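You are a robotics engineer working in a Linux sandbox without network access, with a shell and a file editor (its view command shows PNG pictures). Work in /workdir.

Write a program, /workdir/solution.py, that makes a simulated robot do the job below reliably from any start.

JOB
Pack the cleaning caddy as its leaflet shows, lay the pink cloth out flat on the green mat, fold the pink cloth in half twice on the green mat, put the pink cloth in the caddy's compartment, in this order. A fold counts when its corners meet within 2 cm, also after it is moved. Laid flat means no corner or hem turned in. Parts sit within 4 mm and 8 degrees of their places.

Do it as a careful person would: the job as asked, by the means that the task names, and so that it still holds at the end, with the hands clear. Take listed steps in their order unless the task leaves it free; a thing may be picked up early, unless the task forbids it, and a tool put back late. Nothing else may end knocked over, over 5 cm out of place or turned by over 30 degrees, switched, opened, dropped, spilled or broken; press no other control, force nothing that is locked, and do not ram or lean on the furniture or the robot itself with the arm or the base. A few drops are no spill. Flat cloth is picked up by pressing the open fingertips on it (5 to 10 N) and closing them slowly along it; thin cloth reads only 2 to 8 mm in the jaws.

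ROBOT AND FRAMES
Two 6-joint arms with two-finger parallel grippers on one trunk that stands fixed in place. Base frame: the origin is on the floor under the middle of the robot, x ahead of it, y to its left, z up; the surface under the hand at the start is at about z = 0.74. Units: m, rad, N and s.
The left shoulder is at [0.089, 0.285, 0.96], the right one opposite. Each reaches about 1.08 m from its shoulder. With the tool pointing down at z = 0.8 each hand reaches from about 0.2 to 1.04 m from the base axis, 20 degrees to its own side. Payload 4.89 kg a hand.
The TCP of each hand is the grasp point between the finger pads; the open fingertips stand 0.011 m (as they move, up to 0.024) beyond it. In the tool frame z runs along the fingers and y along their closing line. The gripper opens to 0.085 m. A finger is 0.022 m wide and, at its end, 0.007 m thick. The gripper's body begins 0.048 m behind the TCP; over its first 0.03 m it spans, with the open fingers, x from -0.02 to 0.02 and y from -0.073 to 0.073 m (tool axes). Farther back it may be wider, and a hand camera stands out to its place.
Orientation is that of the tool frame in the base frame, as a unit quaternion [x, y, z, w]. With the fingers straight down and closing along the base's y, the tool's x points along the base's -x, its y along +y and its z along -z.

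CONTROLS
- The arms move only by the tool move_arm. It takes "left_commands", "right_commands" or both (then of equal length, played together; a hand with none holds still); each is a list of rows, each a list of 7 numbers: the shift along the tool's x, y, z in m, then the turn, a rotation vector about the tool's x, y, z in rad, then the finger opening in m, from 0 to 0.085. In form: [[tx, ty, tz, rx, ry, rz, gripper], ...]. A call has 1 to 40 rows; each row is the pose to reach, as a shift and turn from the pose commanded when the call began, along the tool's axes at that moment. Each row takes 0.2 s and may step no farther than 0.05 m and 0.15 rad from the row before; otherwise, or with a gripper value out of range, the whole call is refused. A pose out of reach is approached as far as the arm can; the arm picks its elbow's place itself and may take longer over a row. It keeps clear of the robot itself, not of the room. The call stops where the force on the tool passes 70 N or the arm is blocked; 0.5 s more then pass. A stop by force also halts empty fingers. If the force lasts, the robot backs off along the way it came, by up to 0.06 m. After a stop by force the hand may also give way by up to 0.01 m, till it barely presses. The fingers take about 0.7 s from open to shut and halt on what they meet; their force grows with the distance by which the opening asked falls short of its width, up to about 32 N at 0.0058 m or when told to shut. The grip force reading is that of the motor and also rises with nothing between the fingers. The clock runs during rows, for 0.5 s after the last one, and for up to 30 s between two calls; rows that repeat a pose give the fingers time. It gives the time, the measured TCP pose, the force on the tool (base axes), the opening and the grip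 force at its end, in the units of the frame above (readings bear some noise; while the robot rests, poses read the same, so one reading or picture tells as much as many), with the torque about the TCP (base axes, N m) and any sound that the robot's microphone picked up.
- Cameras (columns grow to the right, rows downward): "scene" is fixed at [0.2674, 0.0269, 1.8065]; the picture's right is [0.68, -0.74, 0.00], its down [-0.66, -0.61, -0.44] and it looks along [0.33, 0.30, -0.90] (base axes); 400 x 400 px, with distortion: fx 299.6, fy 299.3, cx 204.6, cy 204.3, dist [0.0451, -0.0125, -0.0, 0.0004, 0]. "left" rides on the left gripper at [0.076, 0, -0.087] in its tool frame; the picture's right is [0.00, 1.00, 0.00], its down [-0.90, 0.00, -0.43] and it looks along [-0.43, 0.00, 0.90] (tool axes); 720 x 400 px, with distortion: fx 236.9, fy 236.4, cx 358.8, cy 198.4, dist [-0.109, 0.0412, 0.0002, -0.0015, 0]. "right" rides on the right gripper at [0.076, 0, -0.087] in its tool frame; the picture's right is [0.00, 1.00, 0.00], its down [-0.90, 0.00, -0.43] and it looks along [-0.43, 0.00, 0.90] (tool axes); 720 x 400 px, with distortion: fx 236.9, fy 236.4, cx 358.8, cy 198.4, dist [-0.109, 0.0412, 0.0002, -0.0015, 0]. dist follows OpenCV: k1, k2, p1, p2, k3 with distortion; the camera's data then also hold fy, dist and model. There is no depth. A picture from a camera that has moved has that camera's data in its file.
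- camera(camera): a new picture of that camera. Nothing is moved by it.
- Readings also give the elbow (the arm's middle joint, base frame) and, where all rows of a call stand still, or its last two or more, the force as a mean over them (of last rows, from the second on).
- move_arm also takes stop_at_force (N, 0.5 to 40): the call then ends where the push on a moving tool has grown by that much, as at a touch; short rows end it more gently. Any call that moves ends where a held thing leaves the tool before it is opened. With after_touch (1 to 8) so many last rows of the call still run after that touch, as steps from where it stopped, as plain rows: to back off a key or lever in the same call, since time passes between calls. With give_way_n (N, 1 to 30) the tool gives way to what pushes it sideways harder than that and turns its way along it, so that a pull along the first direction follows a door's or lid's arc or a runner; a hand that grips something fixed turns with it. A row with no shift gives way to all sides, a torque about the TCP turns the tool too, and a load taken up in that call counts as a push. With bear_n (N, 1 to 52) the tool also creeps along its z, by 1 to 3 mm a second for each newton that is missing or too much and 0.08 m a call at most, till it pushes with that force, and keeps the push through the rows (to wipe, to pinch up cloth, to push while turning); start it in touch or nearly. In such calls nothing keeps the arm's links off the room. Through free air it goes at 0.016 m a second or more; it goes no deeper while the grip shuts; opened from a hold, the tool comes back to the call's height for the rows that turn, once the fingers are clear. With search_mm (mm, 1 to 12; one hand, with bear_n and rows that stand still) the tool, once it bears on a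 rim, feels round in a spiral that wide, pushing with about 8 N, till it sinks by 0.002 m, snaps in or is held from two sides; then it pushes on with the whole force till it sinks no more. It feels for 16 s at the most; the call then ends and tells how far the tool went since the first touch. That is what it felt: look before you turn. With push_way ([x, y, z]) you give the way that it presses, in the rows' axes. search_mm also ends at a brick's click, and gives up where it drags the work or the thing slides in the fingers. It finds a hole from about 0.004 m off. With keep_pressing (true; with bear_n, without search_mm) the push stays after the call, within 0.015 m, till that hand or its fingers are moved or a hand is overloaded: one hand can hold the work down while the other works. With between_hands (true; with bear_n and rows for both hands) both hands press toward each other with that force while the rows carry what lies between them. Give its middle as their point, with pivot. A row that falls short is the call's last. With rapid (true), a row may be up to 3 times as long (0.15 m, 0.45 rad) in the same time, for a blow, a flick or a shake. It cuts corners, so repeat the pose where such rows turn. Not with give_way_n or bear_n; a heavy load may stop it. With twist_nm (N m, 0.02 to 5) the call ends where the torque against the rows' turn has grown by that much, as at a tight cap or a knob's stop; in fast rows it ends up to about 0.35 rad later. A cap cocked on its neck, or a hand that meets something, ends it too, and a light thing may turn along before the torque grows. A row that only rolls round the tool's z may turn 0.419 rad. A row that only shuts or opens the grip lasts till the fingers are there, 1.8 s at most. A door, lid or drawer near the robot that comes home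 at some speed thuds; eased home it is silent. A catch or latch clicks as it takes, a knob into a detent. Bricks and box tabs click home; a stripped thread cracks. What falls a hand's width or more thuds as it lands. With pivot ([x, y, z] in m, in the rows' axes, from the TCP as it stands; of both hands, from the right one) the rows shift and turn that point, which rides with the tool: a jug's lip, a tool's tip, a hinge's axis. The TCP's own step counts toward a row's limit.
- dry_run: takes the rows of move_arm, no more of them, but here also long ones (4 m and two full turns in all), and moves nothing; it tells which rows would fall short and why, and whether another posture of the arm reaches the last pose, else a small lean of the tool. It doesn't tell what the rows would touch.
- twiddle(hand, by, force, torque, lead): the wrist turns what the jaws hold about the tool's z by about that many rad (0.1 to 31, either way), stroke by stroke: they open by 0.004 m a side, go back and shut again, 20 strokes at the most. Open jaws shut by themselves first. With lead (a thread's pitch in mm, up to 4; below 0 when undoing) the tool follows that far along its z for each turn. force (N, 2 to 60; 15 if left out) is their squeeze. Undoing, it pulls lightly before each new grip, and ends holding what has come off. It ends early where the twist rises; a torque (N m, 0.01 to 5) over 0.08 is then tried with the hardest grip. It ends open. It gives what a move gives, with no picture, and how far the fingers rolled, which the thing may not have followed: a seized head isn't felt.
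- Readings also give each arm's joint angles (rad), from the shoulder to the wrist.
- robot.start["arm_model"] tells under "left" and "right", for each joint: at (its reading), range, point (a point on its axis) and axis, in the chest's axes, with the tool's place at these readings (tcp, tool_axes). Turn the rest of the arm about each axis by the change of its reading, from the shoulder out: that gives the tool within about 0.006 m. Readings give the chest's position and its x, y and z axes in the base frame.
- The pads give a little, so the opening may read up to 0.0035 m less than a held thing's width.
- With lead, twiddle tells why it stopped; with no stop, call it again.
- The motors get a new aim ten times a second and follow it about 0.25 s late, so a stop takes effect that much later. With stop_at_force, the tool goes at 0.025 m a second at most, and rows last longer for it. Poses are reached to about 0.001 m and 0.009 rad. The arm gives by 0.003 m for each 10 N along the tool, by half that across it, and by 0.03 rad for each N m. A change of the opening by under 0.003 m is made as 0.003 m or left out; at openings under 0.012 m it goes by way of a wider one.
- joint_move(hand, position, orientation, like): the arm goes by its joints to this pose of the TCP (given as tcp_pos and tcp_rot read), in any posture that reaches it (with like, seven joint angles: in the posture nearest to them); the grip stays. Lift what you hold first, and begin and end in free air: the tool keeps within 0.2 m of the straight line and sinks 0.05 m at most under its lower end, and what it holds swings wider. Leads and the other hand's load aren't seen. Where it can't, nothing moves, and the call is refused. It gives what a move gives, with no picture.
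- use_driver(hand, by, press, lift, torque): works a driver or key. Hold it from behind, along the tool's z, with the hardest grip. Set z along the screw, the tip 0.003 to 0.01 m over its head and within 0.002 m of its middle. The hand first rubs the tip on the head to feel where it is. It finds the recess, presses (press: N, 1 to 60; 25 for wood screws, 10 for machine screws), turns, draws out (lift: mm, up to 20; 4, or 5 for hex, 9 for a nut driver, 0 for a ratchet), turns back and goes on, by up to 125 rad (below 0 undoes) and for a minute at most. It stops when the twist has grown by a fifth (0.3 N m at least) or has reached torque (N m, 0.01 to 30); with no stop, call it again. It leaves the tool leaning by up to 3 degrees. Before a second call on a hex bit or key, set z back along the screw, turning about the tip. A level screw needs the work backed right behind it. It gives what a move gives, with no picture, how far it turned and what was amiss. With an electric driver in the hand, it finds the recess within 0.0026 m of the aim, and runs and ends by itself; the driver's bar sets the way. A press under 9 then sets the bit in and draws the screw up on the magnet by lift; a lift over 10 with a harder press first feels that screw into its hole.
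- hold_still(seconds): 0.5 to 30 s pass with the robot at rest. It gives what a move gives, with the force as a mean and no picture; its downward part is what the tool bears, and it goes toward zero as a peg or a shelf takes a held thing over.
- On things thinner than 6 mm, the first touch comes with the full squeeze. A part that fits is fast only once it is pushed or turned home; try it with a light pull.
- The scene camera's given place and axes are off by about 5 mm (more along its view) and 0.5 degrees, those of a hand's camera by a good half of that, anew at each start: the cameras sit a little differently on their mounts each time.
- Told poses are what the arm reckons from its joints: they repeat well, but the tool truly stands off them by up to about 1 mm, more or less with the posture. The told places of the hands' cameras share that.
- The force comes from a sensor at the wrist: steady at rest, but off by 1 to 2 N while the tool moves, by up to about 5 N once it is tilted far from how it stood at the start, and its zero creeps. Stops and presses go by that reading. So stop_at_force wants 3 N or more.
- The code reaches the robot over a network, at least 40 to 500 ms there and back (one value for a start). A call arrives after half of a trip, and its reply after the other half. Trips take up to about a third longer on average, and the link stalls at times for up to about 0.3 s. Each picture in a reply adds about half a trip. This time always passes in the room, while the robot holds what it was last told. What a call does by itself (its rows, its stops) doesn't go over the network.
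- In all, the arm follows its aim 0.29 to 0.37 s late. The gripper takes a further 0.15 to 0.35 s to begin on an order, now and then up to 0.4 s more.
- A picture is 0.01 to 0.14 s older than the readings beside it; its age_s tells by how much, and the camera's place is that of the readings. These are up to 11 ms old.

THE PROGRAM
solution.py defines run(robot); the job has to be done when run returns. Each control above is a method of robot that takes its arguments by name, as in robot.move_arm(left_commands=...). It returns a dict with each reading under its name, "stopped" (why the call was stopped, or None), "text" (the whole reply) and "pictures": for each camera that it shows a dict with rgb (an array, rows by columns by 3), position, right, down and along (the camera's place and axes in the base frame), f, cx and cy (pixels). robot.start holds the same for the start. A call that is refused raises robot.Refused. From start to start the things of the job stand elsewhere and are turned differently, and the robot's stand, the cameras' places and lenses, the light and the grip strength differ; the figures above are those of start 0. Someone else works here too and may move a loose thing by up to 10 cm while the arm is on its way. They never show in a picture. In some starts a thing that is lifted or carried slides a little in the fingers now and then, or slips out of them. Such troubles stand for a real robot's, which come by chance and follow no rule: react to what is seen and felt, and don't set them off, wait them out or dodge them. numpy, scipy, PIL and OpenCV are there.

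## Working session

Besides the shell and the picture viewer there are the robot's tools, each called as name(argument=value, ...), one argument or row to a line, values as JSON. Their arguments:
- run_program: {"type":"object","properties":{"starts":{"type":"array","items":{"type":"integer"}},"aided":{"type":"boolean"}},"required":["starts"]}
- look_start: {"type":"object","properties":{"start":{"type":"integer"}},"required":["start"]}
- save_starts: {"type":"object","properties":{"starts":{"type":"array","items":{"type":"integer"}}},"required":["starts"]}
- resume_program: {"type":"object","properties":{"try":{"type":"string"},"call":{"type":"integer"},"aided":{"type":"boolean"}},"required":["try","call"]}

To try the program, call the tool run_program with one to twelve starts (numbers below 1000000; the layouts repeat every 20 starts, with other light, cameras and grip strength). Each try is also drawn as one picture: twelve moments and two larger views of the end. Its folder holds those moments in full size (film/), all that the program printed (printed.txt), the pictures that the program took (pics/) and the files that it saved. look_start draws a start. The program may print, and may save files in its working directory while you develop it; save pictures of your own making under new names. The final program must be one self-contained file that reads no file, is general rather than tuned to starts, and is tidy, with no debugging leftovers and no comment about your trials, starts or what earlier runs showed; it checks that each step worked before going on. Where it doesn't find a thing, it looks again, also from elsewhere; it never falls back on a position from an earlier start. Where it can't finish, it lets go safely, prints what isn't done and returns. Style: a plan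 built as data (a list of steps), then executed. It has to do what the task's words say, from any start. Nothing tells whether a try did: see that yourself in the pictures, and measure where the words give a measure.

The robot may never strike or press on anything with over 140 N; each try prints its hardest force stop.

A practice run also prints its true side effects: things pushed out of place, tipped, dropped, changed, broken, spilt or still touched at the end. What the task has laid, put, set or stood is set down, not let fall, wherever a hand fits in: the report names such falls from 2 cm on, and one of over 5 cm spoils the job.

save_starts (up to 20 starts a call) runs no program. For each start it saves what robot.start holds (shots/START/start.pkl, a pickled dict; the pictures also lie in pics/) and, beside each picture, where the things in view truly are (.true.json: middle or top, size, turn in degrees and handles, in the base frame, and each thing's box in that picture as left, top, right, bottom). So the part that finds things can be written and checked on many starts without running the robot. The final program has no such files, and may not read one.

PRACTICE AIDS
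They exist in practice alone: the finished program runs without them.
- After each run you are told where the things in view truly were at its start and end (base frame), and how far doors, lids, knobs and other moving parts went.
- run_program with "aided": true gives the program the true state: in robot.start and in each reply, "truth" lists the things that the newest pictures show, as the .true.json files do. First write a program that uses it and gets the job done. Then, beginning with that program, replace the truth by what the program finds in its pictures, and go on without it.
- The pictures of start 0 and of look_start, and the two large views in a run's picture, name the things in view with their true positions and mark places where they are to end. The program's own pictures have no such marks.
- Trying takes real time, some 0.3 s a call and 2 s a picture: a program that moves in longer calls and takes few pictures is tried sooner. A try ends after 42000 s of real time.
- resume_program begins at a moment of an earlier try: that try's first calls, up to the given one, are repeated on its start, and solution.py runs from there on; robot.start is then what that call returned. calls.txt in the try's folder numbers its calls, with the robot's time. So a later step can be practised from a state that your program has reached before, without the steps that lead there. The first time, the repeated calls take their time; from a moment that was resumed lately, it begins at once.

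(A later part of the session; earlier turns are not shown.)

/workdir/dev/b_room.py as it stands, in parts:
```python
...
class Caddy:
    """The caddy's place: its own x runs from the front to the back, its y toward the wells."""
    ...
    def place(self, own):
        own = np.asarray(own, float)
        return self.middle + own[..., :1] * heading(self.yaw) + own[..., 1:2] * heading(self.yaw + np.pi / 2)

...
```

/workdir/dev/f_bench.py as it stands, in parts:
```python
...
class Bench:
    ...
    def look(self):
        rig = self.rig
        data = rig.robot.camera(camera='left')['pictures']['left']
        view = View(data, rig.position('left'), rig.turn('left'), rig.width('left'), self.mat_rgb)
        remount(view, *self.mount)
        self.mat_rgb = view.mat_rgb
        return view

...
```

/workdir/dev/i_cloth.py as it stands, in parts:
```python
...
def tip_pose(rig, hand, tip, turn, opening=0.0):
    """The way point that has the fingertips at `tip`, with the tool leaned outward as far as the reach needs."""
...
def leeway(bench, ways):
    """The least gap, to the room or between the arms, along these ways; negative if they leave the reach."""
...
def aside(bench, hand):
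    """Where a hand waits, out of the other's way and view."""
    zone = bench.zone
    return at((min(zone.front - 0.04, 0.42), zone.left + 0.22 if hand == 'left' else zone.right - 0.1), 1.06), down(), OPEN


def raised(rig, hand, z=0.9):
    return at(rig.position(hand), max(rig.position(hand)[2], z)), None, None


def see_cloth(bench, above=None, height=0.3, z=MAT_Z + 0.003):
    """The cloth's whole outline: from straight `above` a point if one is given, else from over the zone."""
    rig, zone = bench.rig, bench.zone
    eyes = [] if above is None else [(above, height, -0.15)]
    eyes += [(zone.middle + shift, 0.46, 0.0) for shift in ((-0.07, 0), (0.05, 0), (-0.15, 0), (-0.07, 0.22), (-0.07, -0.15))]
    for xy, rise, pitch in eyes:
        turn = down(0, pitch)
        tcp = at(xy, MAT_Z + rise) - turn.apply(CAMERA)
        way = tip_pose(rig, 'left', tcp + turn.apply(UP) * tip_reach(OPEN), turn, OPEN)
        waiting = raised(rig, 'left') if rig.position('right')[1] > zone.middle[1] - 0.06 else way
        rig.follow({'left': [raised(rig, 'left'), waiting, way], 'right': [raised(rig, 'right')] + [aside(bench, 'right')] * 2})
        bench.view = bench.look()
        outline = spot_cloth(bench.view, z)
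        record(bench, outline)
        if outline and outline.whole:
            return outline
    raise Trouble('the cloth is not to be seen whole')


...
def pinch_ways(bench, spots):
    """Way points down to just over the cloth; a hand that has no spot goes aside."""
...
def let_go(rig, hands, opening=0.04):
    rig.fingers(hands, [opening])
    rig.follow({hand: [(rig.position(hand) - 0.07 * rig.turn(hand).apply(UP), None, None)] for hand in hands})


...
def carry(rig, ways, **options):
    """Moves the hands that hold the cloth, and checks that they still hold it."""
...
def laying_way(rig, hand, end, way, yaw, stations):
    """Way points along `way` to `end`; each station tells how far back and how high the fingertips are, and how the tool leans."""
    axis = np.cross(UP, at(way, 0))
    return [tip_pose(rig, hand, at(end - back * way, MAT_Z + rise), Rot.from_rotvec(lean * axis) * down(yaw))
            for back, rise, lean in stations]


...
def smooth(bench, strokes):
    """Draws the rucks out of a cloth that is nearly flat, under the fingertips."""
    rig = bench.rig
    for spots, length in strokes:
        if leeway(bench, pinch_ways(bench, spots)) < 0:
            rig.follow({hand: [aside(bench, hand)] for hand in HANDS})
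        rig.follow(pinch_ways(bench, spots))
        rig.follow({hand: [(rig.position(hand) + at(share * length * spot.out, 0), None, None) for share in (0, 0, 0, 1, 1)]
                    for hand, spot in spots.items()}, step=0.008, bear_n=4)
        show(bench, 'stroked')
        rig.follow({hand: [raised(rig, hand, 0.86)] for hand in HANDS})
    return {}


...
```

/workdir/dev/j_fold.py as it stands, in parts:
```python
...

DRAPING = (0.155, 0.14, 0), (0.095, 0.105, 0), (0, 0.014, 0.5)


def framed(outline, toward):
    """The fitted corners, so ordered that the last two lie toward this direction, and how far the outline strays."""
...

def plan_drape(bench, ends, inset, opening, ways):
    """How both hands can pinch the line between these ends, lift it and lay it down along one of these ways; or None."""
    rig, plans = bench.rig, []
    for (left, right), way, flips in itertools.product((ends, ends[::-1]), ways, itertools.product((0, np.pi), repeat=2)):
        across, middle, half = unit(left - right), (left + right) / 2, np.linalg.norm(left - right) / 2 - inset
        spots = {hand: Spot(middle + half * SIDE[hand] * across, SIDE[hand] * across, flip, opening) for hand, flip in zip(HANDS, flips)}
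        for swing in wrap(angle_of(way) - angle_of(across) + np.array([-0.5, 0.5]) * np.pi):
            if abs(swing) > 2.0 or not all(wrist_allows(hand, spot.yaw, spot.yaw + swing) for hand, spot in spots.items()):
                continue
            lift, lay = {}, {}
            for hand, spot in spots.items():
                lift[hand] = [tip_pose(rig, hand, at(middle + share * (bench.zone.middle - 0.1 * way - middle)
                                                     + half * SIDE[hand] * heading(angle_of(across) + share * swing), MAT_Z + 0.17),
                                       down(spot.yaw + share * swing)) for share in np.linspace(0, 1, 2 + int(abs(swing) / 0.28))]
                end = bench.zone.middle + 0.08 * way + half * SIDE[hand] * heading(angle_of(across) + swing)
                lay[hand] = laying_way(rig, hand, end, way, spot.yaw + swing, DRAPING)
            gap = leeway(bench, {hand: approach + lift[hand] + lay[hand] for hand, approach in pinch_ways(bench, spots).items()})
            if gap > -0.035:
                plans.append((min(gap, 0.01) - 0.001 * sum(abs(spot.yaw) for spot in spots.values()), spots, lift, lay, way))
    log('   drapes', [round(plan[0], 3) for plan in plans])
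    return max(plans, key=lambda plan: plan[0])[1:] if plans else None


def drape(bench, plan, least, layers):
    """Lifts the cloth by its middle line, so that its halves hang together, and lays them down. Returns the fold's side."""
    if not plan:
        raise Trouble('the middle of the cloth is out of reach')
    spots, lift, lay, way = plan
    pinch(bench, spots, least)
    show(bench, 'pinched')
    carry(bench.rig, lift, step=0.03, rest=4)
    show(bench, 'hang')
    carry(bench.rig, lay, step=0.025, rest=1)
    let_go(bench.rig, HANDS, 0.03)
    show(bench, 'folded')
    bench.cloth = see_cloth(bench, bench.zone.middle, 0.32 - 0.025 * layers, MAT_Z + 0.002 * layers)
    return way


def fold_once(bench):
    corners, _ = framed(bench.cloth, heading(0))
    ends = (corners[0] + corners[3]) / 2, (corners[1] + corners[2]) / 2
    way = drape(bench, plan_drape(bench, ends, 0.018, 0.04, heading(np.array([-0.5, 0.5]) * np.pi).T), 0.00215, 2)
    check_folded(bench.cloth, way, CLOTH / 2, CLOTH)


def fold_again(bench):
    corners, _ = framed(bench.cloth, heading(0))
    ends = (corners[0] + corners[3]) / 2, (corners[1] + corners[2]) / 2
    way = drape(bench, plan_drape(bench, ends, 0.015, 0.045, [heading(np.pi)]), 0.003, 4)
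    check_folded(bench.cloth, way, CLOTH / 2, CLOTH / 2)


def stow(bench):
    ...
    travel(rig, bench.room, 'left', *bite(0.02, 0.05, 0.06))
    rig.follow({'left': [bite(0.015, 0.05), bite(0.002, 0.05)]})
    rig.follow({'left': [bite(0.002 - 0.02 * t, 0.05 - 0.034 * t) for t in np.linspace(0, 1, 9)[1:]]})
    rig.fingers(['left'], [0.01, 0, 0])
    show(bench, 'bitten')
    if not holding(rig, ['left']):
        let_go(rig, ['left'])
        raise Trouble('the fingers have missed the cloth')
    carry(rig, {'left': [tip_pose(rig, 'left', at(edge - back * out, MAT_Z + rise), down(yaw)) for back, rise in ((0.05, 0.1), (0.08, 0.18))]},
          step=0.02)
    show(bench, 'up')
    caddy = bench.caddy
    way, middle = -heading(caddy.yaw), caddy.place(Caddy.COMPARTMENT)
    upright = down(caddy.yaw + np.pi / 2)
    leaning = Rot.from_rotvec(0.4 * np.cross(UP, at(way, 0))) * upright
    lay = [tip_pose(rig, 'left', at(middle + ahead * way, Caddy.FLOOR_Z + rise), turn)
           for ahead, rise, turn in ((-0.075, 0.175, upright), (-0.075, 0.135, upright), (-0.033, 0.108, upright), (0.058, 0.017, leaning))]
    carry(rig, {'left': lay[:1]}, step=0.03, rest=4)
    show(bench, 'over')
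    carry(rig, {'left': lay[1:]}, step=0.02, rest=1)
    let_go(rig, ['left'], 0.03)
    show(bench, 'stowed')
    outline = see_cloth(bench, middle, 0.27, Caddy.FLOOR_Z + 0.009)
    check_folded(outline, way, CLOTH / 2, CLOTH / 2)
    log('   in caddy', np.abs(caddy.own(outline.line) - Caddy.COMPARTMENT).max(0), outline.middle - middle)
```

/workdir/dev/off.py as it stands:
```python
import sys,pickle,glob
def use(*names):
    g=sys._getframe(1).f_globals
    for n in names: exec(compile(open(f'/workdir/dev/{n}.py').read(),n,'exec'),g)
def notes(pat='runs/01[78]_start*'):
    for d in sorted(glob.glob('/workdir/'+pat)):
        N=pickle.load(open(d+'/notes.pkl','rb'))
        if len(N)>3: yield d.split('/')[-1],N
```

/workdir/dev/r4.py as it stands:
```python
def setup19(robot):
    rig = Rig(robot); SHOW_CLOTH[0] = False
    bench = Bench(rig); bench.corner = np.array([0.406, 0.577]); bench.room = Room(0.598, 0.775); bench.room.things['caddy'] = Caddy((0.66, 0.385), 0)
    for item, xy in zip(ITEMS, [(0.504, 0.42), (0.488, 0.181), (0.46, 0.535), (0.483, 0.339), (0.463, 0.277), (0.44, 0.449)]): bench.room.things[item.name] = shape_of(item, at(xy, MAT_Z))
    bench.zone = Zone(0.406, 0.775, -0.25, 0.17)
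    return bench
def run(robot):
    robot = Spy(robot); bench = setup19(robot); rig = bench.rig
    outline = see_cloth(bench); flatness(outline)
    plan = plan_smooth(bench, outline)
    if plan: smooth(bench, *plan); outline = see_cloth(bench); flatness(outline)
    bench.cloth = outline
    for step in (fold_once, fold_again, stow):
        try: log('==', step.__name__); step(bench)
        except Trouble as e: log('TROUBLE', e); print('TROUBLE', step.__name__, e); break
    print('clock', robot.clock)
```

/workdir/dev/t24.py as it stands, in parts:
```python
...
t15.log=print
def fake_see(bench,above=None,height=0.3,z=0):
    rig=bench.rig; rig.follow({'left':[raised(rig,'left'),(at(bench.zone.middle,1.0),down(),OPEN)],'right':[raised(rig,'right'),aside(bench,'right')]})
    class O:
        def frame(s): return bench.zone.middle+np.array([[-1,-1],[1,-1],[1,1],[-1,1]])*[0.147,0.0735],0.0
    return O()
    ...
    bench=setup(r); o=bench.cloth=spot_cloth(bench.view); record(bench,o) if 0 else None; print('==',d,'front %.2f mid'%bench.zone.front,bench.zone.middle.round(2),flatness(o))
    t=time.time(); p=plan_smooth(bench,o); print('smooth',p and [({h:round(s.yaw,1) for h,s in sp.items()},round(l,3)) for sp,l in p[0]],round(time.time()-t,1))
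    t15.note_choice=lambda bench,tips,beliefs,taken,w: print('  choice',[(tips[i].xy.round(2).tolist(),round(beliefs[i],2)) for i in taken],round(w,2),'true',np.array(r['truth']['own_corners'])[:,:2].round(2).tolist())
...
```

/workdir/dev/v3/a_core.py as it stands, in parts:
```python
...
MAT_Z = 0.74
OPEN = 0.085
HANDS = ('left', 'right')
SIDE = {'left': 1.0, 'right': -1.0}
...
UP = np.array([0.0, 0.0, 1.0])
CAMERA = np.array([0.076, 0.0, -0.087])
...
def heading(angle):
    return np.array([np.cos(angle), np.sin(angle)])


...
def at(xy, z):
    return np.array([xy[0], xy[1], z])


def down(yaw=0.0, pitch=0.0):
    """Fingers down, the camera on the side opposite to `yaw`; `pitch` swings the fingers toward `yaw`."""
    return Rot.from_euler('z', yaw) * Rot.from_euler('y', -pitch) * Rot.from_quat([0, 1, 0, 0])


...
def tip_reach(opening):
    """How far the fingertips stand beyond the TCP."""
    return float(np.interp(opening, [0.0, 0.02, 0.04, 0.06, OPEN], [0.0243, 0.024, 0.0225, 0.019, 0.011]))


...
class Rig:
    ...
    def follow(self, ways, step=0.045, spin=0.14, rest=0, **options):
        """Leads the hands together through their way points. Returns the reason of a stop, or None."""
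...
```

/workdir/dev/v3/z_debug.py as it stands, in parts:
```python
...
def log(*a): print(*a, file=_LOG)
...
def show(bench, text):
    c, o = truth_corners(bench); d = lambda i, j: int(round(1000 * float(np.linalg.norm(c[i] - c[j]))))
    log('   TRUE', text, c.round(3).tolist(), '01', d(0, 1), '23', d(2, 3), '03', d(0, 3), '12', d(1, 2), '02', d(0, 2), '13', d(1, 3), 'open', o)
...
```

```bash
cd /workdir; d=$(ls -d runs/* | tail -1); echo $d; cut -c1-210 $d/log.txt | sed -E 's/TRUE ([a-z 0-9]+) \[\[.*\]\]/TRUE \1/'
```

```text
runs/023_start19
#1 t=117.7 l[0.5924, -0.04, 1.1123] F[0.1, -0.1, -0.1] w0.0848 r[0.3658, -0.3494, 1.0601] F[0.3, -0.6, 0.2] w0.0851  (4s)
#2 pic left
   TRUE seen 1 01 287 23 282 03 281 12 293 02 404 13 404 open 0.95
   flat? sides [0.298 0.284 0.281 0.286] stray 0.007 area 0.955 [0.025 0.04  0.037 0.024]
   stroke lack 0.003 0
   stroke lack 0.006 0
   stroke lack 0.009 4
   stroke lack 0.010 4
#3 t=121.8 l[0.7145, 0.0763, 0.7711] F[0.7, 0.2, -0.2] w0.0304 r[0.4851, -0.1479, 0.7702] F[-0.2, -0.3, 0.4] w0.0294  (9s)
#4 t=124.0 l[0.7258, 0.0875, 0.7649] F[-1.3, -2.0, 4.9] M[0.09, 0.09, 0.02] w0.0304 r[0.4738, -0.1592, 0.7651] F[1.5, 0.9, 3.4] M[0.12, 0.05, 0.01] w0.0294 bear_n=4  (11s)
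   TRUE stroked 01 290 23 293 03 288 12 295 02 432 13 391 open 0.94
#5 t=125.5 l[0.7256, 0.0883, 0.8584] F[0.5, -0.2, -0.1] w0.0304 r[0.4729, -0.1596, 0.8581] F[0.2, -0.7, 0.1] w0.0294  (6s)
#6 t=129.4 l[0.487, 0.0858, 0.7703] F[1.1, -0.1, -0.1] w0.0304 r[0.7102, -0.1423, 0.7693] F[0.6, -0.5, 0.2] w0.0294  (8s)
#7 t=131.6 l[0.4758, 0.0983, 0.7652] F[1.5, -1.6, 4.0] M[0.04, 0.06, 0.0] w0.0304 r[0.7212, -0.1537, 0.7651] F[-1.5, 0.7, 4.8] M[0.1, -0.03, 0.01] w0.0301 bear_n=4  (15s)
   TRUE stroked 01 298 23 297 03 296 12 297 02 411 13 429 open 1.0
#8 t=133.1 l[0.4752, 0.099, 0.8585] F[0.2, -0.2, -0.2] w0.0304 r[0.721, -0.1545, 0.8588] F[0.2, -0.7, -0.1] w0.0294  (9s)
#9 t=136.3 l[0.5913, -0.0402, 1.1128] F[0.4, 0.0, -0.9] w0.0851 r[0.3658, -0.3489, 1.0598] F[0.0, -0.3, -0.2] w0.0851  (5s)
#10 pic left
   TRUE seen 2 01 294 23 295 03 292 12 293 02 410 13 420 open 0.98
   flat? sides [0.294 0.295 0.293 0.293] stray 0.003 area 1.000 [0.006 0.008 0.011 0.003]
== fold_once
   drapes [0.007, 0.007, 0.007, 0.007]
#11 t=142.6 l[0.6114, 0.1008, 0.7701] F[0.3, -0.1, -0.2] w0.0403 r[0.6094, -0.1589, 0.7688] F[0.3, -0.7, 0.5] w0.0400  (12s)
#12 t=150.9 l[0.6115, 0.0999, 0.7658] F[-0.9, 0.7, 7.0] M[0.07, 0.12, 0.03] w0.0035 r[0.6103, -0.1587, 0.7655] F[-0.9, -1.5, 6.6] M[0.12, 0.07, 0.02] w0.0029 bear_n=7  (68s)
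   PINCH left try 0 open 0.040 w 0.0035 corner 0 130mm
   PINCH right try 0 open 0.040 w 0.0029 corner 2 131mm
   TRUE pinched 01 261 23 260 03 296 12 296 02 391 13 398 open 0.89
#13 t=156.1 l[0.4579, 0.0604, 0.9309] F[0.7, 0.5, -0.3] w0.0026 r[0.7126, 0.0597, 0.9313] F[0.3, -1.4, -0.3] w0.0029  (42s)
   TRUE hang 01 4 23 20 03 295 12 294 02 295 13 294 open 0.1
#14 t=159.4 l[0.4575, -0.1316, 0.7753] F[1.1, 0.4, 0.0] w0.0026 r[0.7153, -0.1324, 0.7764] F[1.2, 0.4, -2.1] w0.0029  (33s)
#15 t=161.0 l[0.4577, -0.1317, 0.7755] F[0.9, 0.3, 0.4] w0.0304 r[0.7148, -0.1321, 0.7763] F[0.9, 0.2, -2.2] w0.0301  (16s)
#16 t=162.3 l[0.458, -0.1656, 0.8373] F[1.3, 0.0, 0.1] w0.0304 r[0.7154, -0.1655, 0.8377] F[1.0, -0.2, -2.5] w0.0301  (7s)
   TRUE folded 01 5 23 5 03 295 12 296 02 293 13 298 open 0.51
#17 t=164.6 l[0.4768, -0.1529, 0.901] F[1.1, -0.1, 0.2] w0.0851 r[0.6762, -0.1862, 0.9182] F[1.0, -0.4, -1.8] w0.0848  (5s)
#18 pic left
   TRUE seen 3 01 5 23 5 03 295 12 296 02 293 13 298 open 0.51
#19 t=166.2 l[0.4768, -0.1528, 0.901] F[0.8, -0.2, 0.2] w0.0851 r[0.6762, -0.1863, 0.9182] F[1.5, -0.5, -1.8] w0.0848 STOP stopped in row 2 (left hand): the arm was blocked (arm near the other arm); the command
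#20 pic left
   TRUE seen 4 01 5 23 5 03 295 12 296 02 293 13 298 open 0.51
#21 t=167.7 l[0.4768, -0.1528, 0.901] F[1.0, -0.3, 0.4] w0.0851 r[0.6762, -0.1862, 0.9181] F[1.6, -0.3, -1.8] w0.0848 STOP stopped in row 2 (left hand): the arm was blocked (arm near the other arm); the command
#22 pic left
   TRUE seen 5 01 5 23 5 03 295 12 296 02 293 13 298 open 0.51
#23 t=169.6 l[0.4808, -0.1408, 0.9245] F[1.0, -0.3, 0.2] w0.0851 r[0.6752, -0.1865, 0.9188] F[1.2, -0.6, -2.0] w0.0848  (3s)
#24 pic left
   TRUE seen 6 01 5 23 5 03 295 12 296 02 293 13 298 open 0.51
   folded? sides [0.3001 0.1495 0.2976 0.1461] stray 0.0076
== fold_again
   drapes [np.float64(-0.035), np.float64(-0.033), np.float64(-0.033), np.float64(-0.01)]
#25 t=176.0 l[0.5897, -0.0017, 0.7686] F[0.3, 0.3, -0.1] w0.0451 r[0.5883, -0.1205, 0.7684] F[0.1, -0.8, 0.7] w0.0448  (16s)
#26 t=180.1 l[0.5893, -0.0024, 0.7668] F[0.4, -0.3, 6.2] M[0.05, 0.02, 0.03] w0.0051 r[0.5888, -0.1201, 0.7658] F[-0.7, -1.3, 6.7] M[0.09, 0.05, 0.04] w0.0038 bear_n=7  (60s)
   PINCH left try 0 open 0.045 w 0.0051 corner 2 130mm
   PINCH right try 0 open 0.045 w 0.0038 corner 2 183mm
   TRUE pinched 01 5 23 5 03 262 12 264 02 261 13 265 open 0.46
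#27 t=183.8 l[0.6879, 0.0193, 0.9301] F[0.1, -0.1, -0.3] w0.0051 r[0.6856, -0.0986, 0.9306] F[-0.3, -1.2, -0.4] w0.0038  (43s)
   TRUE hang 01 10 23 15 03 29 12 8 02 16 13 22 open 0.07
#28 t=187.1 l[0.4948, 0.018, 0.7744] F[1.9, -0.2, -0.1] w0.0048 r[0.4945, -0.0997, 0.7748] F[0.8, 1.1, -0.4] w0.0038  (40s)
#29 t=188.7 l[0.4948, 0.018, 0.7743] F[2.0, -0.3, -0.1] w0.0301 r[0.4945, -0.0997, 0.7747] F[0.4, 1.1, -0.6] w0.0301  (11s)
#30 t=190.1 l[0.461, 0.0183, 0.8354] F[2.0, -0.3, -0.9] w0.0301 r[0.4608, -0.1003, 0.8362] F[0.6, 1.5, -1.4] w0.0301  (4s)
   TRUE folded 01 17 23 4 03 17 12 2 02 18 13 6 open 0.26
#31 t=194.6 l[0.6481, -0.0398, 0.8628] F[0.3, 0.2, -0.2] w0.0851 r[0.3652, -0.3486, 1.061] F[0.1, -0.7, 0.1] w0.0851  (7s)
#32 pic left
   TRUE seen 7 01 17 23 4 03 17 12 2 02 18 13 6 open 0.26
#33 t=197.3 l[0.5917, -0.0408, 1.1132] F[0.4, 0.2, -0.6] w0.0851 r[0.3662, -0.3502, 1.06] F[-0.4, -0.6, 0.2] w0.0851  (4s)
#34 pic left
   TRUE seen 8 01 17 23 4 03 17 12 2 02 18 13 6 open 0.26
   folded? sides [0.1488 0.1483 0.149  0.1504] stray 0.0032
== stow
#35 t=203.5 l[0.4816, -0.04, 0.8385] F[1.9, -0.2, -0.3] w0.0506  (9s)
#36 t=204.9 l[0.4993, -0.0387, 0.778] F[2.0, -0.5, -0.5] w0.0506  (4s)
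#37 t=207.6 l[0.5041, -0.0394, 0.7703] F[1.7, -0.1, -0.3] w0.0157  (16s)
#38 t=209.6 l[0.5039, -0.0394, 0.7703] F[2.3, -0.1, -0.6] w0.0035  (19s)
   TRUE bitten 01 18 23 4 03 18 12 2 02 18 13 7 open 0.26
#39 t=212.7 l[0.576, -0.0383, 0.9444] F[0.5, 0.2, -1.3] w0.0032  (39s)
   TRUE up 01 13 23 21 03 38 12 8 02 19 13 29 open 0.07
#40 t=217.2 l[0.7353, 0.3229, 0.9432] F[0.5, -0.2, -0.4] w0.0032  (59s)
   TRUE over 01 12 23 23 03 40 12 9 02 19 13 32 open 0.07
#41 t=220.7 l[0.5927, 0.323, 0.7844] F[1.5, -0.2, -0.2] w0.0032  (42s)
#42 t=222.1 l[0.5928, 0.3231, 0.7843] F[1.4, -0.2, -0.2] w0.0304  (11s)
#43 t=223.3 l[0.5649, 0.3229, 0.8493] F[1.5, -0.2, -0.9] w0.0304  (3s)
   TRUE stowed 01 14 23 8 03 22 12 7 02 20 13 11 open 0.26
#44 t=227.8 l[0.7225, 0.3228, 0.9117] F[0.2, 0.0, -0.1] w0.0848 r[0.3653, -0.3499, 1.0601] F[0.0, 0.2, -0.4] w0.0851  (8s)
#45 pic left
   TRUE seen 9 01 14 23 8 03 22 12 7 02 20 13 11 open 0.26
   folded? sides [0.1511 0.1526 0.1482 0.1518] stray 0.0036
   in caddy [0.0828036  0.07801727] [0.00570594 0.000276  ]
```

```bash
cd /workdir; grep -E 'TRUE (hang|folded|pinched|up|over|stowed|bitten)' runs/023_start19/log.txt | cut -c1-125; python3 dev/zoom.py 3 0.165 0.0007 023_start19:10,24,32 && cp my/a.png my/b.png && python3 dev/zoom.py 3 0.1 0.000424 023_start19:32,34,45; python3 - <<'EOF'
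import cv2,numpy as np
a=cv2.imread('/workdir/my/b.png'); b=cv2.imread('/workdir/my/a.png'); w=max(a.shape[1],b.shape[1])
cv2.imwrite('/workdir/my/a.png',np.vstack([np.pad(x,((0,0),(0,w-x.shape[1]),(0,0))) for x in (a,b)]))
EOF
```

```text
   TRUE pinched [[0.741, 0.115, 0.741], [0.48, 0.12, 0.745], [0.48, -0.176, 0.741], [0.74, -0.181, 0.741]] 01 261 23 260 03 2
   TRUE hang [[0.438, 0.057, 0.773], [0.439, 0.053, 0.774], [0.733, 0.056, 0.775], [0.732, 0.076, 0.775]] 01 4 23 20 03 295 1
   TRUE folded [[0.44, 0.011, 0.745], [0.437, 0.01, 0.741], [0.733, 0.008, 0.744], [0.735, 0.012, 0.745]] 01 5 23 5 03 295 12
   TRUE pinched [[0.458, 0.011, 0.745], [0.455, 0.01, 0.741], [0.719, 0.009, 0.743], [0.72, 0.013, 0.745]] 01 5 23 5 03 262 1
   TRUE hang [[0.664, 0.032, 0.777], [0.671, 0.029, 0.77], [0.679, 0.028, 0.772], [0.693, 0.032, 0.773]] 01 10 23 15 03 29 12
   TRUE folded [[0.623, 0.036, 0.743], [0.639, 0.029, 0.743], [0.64, 0.03, 0.745], [0.639, 0.032, 0.748]] 01 17 23 4 03 17 12
   TRUE bitten [[0.638, 0.037, 0.743], [0.655, 0.031, 0.743], [0.655, 0.032, 0.745], [0.655, 0.034, 0.749]] 01 18 23 4 03 18 
   TRUE up [[0.536, 0.026, 0.787], [0.545, 0.026, 0.778], [0.553, 0.027, 0.779], [0.573, 0.033, 0.781]] 01 13 23 21 03 38 12 
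   TRUE over [[0.706, 0.389, 0.783], [0.715, 0.387, 0.775], [0.724, 0.389, 0.776], [0.746, 0.394, 0.781]] 01 12 23 23 03 40 1
   TRUE stowed [[0.719, 0.401, 0.748], [0.731, 0.394, 0.748], [0.738, 0.394, 0.748], [0.738, 0.394, 0.756]] 01 14 23 8 03 22 
```

View /workdir/my/a.png

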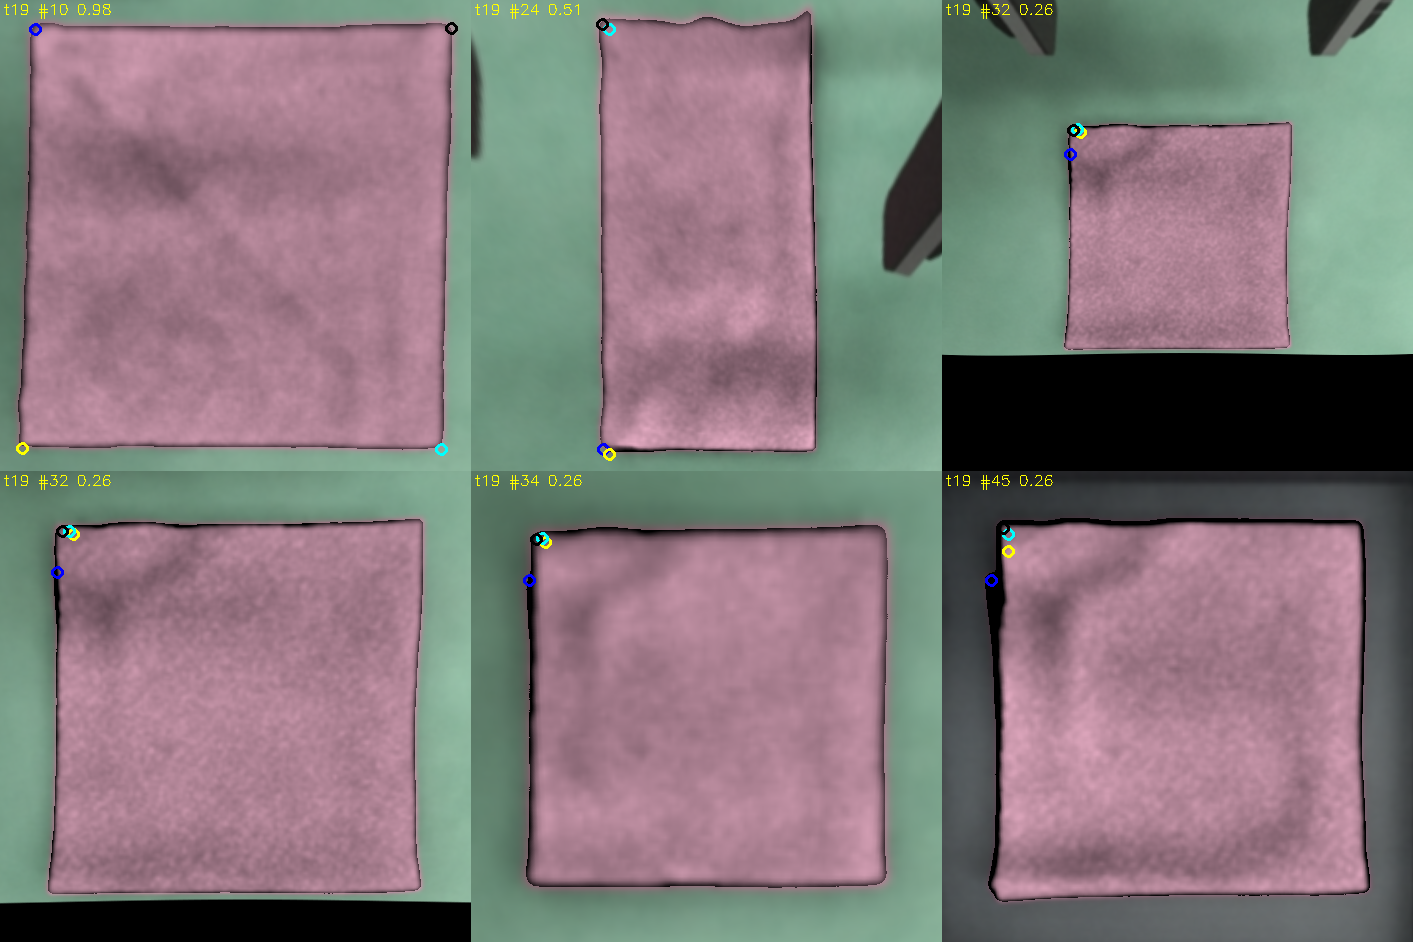

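```bash
cd /workdir; python3 - <<'EOF'
def sub(f,a,b,n=1):
    s=open(f).read(); assert s.count(a)>=1,(f,a); open(f,'w').write(s.replace(a,b,n))
f='dev/i_cloth.py'
s=open(f).read(); i=s.index("def see_cloth"); j=s.index("        bench.view = bench.look()")
s=s[:i]+'''def part_hands(bench, ways):
    """Raises both hands and leads them along these ways, by way of their waiting places if they would meet otherwise."""
    rig = bench.rig
    lifted = {hand: [raised(rig, hand, 0.87)] for hand in HANDS}
    apart = {hand: [(at(np.array([way[0][0][0], aside(bench, hand)[0][1] - SIDE[hand] * 0.08]), way[0][0][2] + 0.08), None, None)]
             for hand, way in lifted.items()}
    options = [{hand: lifted[hand] + detour[hand] + ways[hand] for hand in HANDS}
               for detour in (dict(left=[], right=[]), dict(left=lifted['left'], right=ways['right'][:1]), apart)]
    return rig.follow(next((option for option in options if leeway(bench, option) > -0.012), options[-1]))


def see_cloth(bench, above=None, height=0.3, z=MAT_Z + 0.003, yaw=0.0):
    """The cloth's whole outline: from straight `above` a point if one is given, else from over the zone."""
    rig, zone = bench.rig, bench.zone
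    eyes = [] if above is None else [(above, height, down(yaw, -0.15))]
    eyes += [(zone.middle + shift, 0.46, down()) for shift in ((-0.07, 0), (0.05, 0), (-0.15, 0), (-0.07, 0.22), (-0.07, -0.15))]
    for xy, rise, turn in eyes:
        tcp = at(xy, MAT_Z + rise) - turn.apply(CAMERA)
        part_hands(bench, {'left': [tip_pose(rig, 'left', tcp + turn.apply(UP) * tip_reach(OPEN), turn, OPEN)], 'right': [aside(bench, 'right')]})
'''+s[j:]
open(f,'w').write(s)
sub(f,'''        if leeway(bench, pinch_ways(bench, spots)) < 0:
            rig.follow({hand: [aside(bench, hand)] for hand in HANDS})
        rig.follow(pinch_ways(bench, spots))
''','''        part_hands(bench, pinch_ways(bench, spots))
''')
sub(f,'''        rig.follow({hand: [raised(rig, hand, 0.86)] for hand in HANDS})
''','')
f='dev/j_fold.py'
sub(f,"DRAPING = (0.155, 0.14, 0), (0.095, 0.105, 0), (0, 0.014, 0.5)\n\n\n",'''def draping(lean):
    """Stations that lay a hanging fold down. The fingers lean before it lands, lest its layers shift on each other."""
    return (0.17, 0.17, lean), (0.15, 0.138, lean), (0.088, 0.102, lean), (0, 0.01 + 0.01 * lean, 0.85 * lean)


''')
sub(f,"def plan_drape(bench, ends, inset, opening, ways):","def plan_drape(bench, ends, inset, opening, ways, lean):")
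sub(f,"spot.yaw + swing, DRAPING)","spot.yaw + swing, draping(lean))")
sub(f,"if gap > -0.035:","if gap > -0.02:")
sub(f,'''    carry(bench.rig, lift, step=0.03, rest=4)
    show(bench, 'hang')
    carry(bench.rig, lay, step=0.025, rest=1)
    let_go(bench.rig, HANDS, 0.03)
    show(bench, 'folded')
    bench.cloth = see_cloth(bench, bench.zone.middle, 0.32 - 0.025 * layers, MAT_Z + 0.002 * layers)''','''    carry(bench.rig, {hand: lift[hand] + lay[hand][:1] for hand in HANDS}, step=0.03, rest=4)
    show(bench, 'hang')
    carry(bench.rig, {hand: lay[hand][1:] for hand in HANDS}, step=0.025, rest=1)
    let_go(bench.rig, HANDS, 0.025)
    show(bench, 'folded')
    bench.cloth = see_cloth(bench, bench.zone.middle, 0.28, MAT_Z + 0.002 * layers, -np.pi / 2 if layers == 2 else 0.0)''')
sub(f,"* np.pi).T), 0.00215, 2)","* np.pi).T, 0.6), 0.00215, 2)")
sub(f,"[heading(np.pi)]), 0.003, 4)","[heading(np.pi)], 0.95), 0.003, 4)")
s=open(f).read(); i=s.index("    carry(rig, {'left': [tip_pose(rig, 'left', at(edge - back"); j=s.index("    carry(rig, {'left': lay[:1]}")
s=s[:i]+'''    carry(rig, {'left': [tip_pose(rig, 'left', at(edge - back * out, MAT_Z + rise), turn) for back, rise in ((0.045, 0.1), (0.07, 0.185))]},
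          step=0.02)
    show(bench, 'up')
    caddy = bench.caddy
    way, middle = -heading(caddy.yaw), caddy.place(Caddy.COMPARTMENT)
    lay = laying_way(rig, 'left', middle + 0.066 * way, way, caddy.yaw + np.pi / 2,
                     ((0.125, 0.19, 0.8), (0.125, 0.14, 0.8), (0.075, 0.105, 0.8), (0, 0.03, 0.6)))
    log('   leeway', leeway(bench, {'left': lay}))
'''+s[j:]
s=s.replace("let_go(rig, ['left'], 0.03)","let_go(rig, ['left'], 0.022)")
open(f,'w').write(s)
EOF
python3 - <<'EOF'
import re
s=open('/workdir/dev/t24.py').read().replace("height=0.3,z=0)","height=0.3,z=0,yaw=0)").replace("    t=time.time(); p=plan_smooth","    if n not in (198,196,179,217): continue\n    t=time.time(); p=plan_smooth")
open('/workdir/dev/t24.py','w').write(s)
EOF
python3 dev/t24.py 2>&1 | grep -E 'drapes|==|Error|Trouble' | sed 's/np.float64//g' | cut -c1-200; dev/mk.sh h_outline.py i_cloth.py j_fold.py z_debug.py r4.py
cat > dev/short.sh <<'EOF'
#!/bin/bash
grep -E 'TRUE|STOP|TROUBLE|\?|==|PINCH|leeway|caddy' $1/log.txt | grep -v 'TRUE seen' | cut -c1-230 | sed -E 's/TRUE ([a-z 0-9]+) \[\[.*\]\]/\1/'
EOF
chmod +x dev/short.sh
```

```text
== 022_start219 front 0.41 mid [ 0.59 -0.02] 0.010407501733397773
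   drapes [0.007, 0.007, 0.007, 0.007]
   drapes [(-0.01)]
== 022_start212 front 0.35 mid [0.53 0.13] 0.012656354354186827
   drapes [0.007, 0.007, 0.007, 0.007]
   drapes [(-0.01)]
== 022_start221 front 0.46 mid [0.64 0.03] 0.021714528283030776
   drapes [0.007, 0.007, 0.007, 0.007]
   drapes [(-0.01)]
== 022_start216 front 0.50 mid [0.68 0.08] 0.03148731710333136
   drapes [0.007, 0.007, 0.007, 0.007]
   drapes [(-0.01)]
== 022_start214 front 0.35 mid [0.53 0.13] 0.03316864580058338
== 022_start222 front 0.46 mid [0.64 0.03] 0.05835558034441643
== 022_start215 front 0.45 mid [ 0.63 -0.02] 0.06612031569359225
```

```bash
cd /workdir; sed -i 's/((0.125, 0.19, 0.8), (0.125, 0.14, 0.8), (0.075, 0.105, 0.8)/((0.115, 0.19, 0.8), (0.115, 0.142, 0.8), (0.068, 0.108, 0.8)/' dev/j_fold.py; dev/mk.sh h_outline.py i_cloth.py j_fold.py z_debug.py r4.py
```

```text
(no output)
```

resume_program(
  try="runs/009_start19",
  call=45,
  aided=true,
)

```text
start 19: the program ran to its end; ended at 212 s after 31 calls; force stops 0; side effects: none; picture: runs/024_start19/film.png
truly, at the start (base frame, m): alcohol bottle middle [0.504, 0.42, 0.789], turned -70.0 degrees; contact cleaner can middle [0.488, 0.181, 0.792], turned -43.0 degrees; swab tube middle [0.46, 0.535, 0.785], turned 162.0 degrees; flux pen middle [0.483, 0.339, 0.799], turned -90.0 degrees; grease pot middle [0.463, 0.277, 0.765], turned -107.0 degrees; solder tube middle [0.44, 0.449, 0.783], turned -91.0 degrees; pink cloth middle [0.655, -0.044, 0.758], its own corners [[0.617, -0.074, 0.741], [0.6, 0.005, 0.75], [0.568, -0.04, 0.752], [0.794, -0.105, 0.753]], 25% lying open; green mat top [0.748, -0.062, 0.74], turned 90.0 degrees; caddy's compartment top [0.66, 0.323, 0.745], turned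 90.0 degrees; direction contact pad middle [0.473, -0.3, 0.75], turned -90.0 degrees; cleaning caddy middle [0.66, 0.385, 0.755], turned -90.0 degrees; menu key middle [0.723, -0.265, 0.747], turned -90.0 degrees; direction key middle [0.663, -0.315, 0.747], turned -90.0 degrees; front shell middle [0.563, -0.365, 0.752], turned -90.0 degrees; menu key middle [0.723, -0.315, 0.747], turned -90.0 degrees; button contact pad middle [0.473, -0.375, 0.75], turned -90.0 degrees
truly, at the end (base frame, m): alcohol bottle middle [0.504, 0.42, 0.789], turned -70.0 degrees; contact cleaner can middle [0.488, 0.181, 0.792], turned -43.0 degrees; swab tube middle [0.46, 0.535, 0.785], turned 162.0 degrees; flux pen middle [0.483, 0.339, 0.799], turned -90.0 degrees; grease pot middle [0.463, 0.277, 0.765], turned -107.0 degrees; solder tube middle [0.44, 0.449, 0.783], turned -91.0 degrees; pink cloth middle [0.565, -0.041, 0.746], its own corners [[0.641, 0.026, 0.743], [0.635, 0.036, 0.747], [0.625, 0.029, 0.741], [0.638, 0.017, 0.741]], 27% lying open; green mat top [0.748, -0.062, 0.74], turned 90.0 degrees; caddy's compartment top [0.66, 0.323, 0.745], turned 90.0 degrees; direction contact pad middle [0.473, -0.3, 0.75], turned -90.0 degrees; front shell middle [0.563, -0.365, 0.752], turned -90.0 degrees; direction key middle [0.663, -0.315, 0.747], turned -90.0 degrees; menu key middle [0.723, -0.265, 0.747], turned -90.0 degrees; menu key middle [0.723, -0.315, 0.747], turned -90.0 degrees
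TROUBLE stow the fingers have missed the cloth
clock 212.0
```

```bash
cd /workdir; d=$(ls -d runs/* | tail -1); echo $d; dev/short.sh $d; grep -B1 -E 'TRUE (hang|folded|over|stowed)' $d/log.txt | cut -c1-130
```

```text
runs/024_start19
   flat? sides [0.298 0.284 0.281 0.287] stray 0.007 area 0.955 [0.024 0.039 0.038 0.024]
   stroked 01 290 23 293 03 288 12 295 02 431 13 392 open 0.95
   stroked 01 297 23 296 03 296 12 296 02 409 13 429 open 1.0
   flat? sides [0.295 0.294 0.291 0.294] stray 0.003 area 0.996 [0.011 0.012 0.016 0.003]
== fold_once
   PINCH left try 0 open 0.040 w 0.0035 corner 0 131mm
   PINCH right try 0 open 0.040 w 0.0029 corner 2 131mm
   pinched 01 261 23 260 03 297 12 296 02 390 13 399 open 0.9
   hang 01 14 23 17 03 294 12 295 02 289 13 301 open 0.13
   folded 01 8 23 9 03 295 12 295 02 287 13 303 open 0.51
   folded? sides [0.3035 0.1484 0.2965 0.1509] stray 0.0062
== fold_again
   PINCH left try 0 open 0.045 w 0.0038 corner 0 124mm
   PINCH right try 0 open 0.045 w 0.0038 corner 0 179mm
   pinched 01 8 23 9 03 259 12 259 02 251 13 267 open 0.45
   hang 01 18 23 20 03 16 12 32 02 26 13 32 open 0.09
   folded 01 12 23 18 03 10 12 14 02 16 13 20 open 0.27
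   folded? sides [0.1581 0.1463 0.1631 0.1497] stray 0.0176
== stow
   bitten 01 12 23 18 03 10 12 14 02 16 13 20 open 0.27
TROUBLE the fingers have missed the cloth
#11 t=155.6 l[0.7142, 0.0371, 0.9266] F[0.9, 0.3, 0.2] w0.0026 r[0.4569, 0.0375, 0.9263] F[1.9, 0.5, -3.2] w0.0029  (56s)
   TRUE hang [[0.729, 0.055, 0.773], [0.735, 0.065, 0.78], [0.44, 0.058, 0.779], [0.435, 0.043, 0.773]] 01 14 23 17 03 294 12 295 
--
#14 t=161.4 l[0.7032, -0.1559, 0.8406] F[1.1, 0.2, -0.5] w0.0253 r[0.458, -0.1656, 0.8376] F[1.0, 0.4, -3.0] w0.0250  (6s)
   TRUE folded [[0.73, 0.01, 0.743], [0.738, 0.012, 0.745], [0.443, 0.012, 0.745], [0.435, 0.01, 0.742]] 01 8 23 9 03 295 12 295 0
--
#19 t=186.8 l[0.6557, 0.0199, 0.9207] F[3.2, -0.2, -0.2] w0.0026 r[0.6555, -0.0989, 0.9208] F[1.7, 3.5, -1.4] w0.0035  (56s)
   TRUE hang [[0.695, 0.024, 0.775], [0.696, 0.035, 0.789], [0.669, 0.028, 0.773], [0.684, 0.017, 0.765]] 01 18 23 20 03 16 12 32 
--
#22 t=192.8 l[0.4376, 0.0197, 0.824] F[2.8, -0.4, -0.5] w0.0256 r[0.4382, -0.1005, 0.8243] F[1.1, 2.7, -1.0] w0.0250  (7s)
   TRUE folded [[0.641, 0.026, 0.743], [0.635, 0.036, 0.747], [0.625, 0.029, 0.741], [0.638, 0.017, 0.741]] 01 12 23 18 03 10 12 1
```

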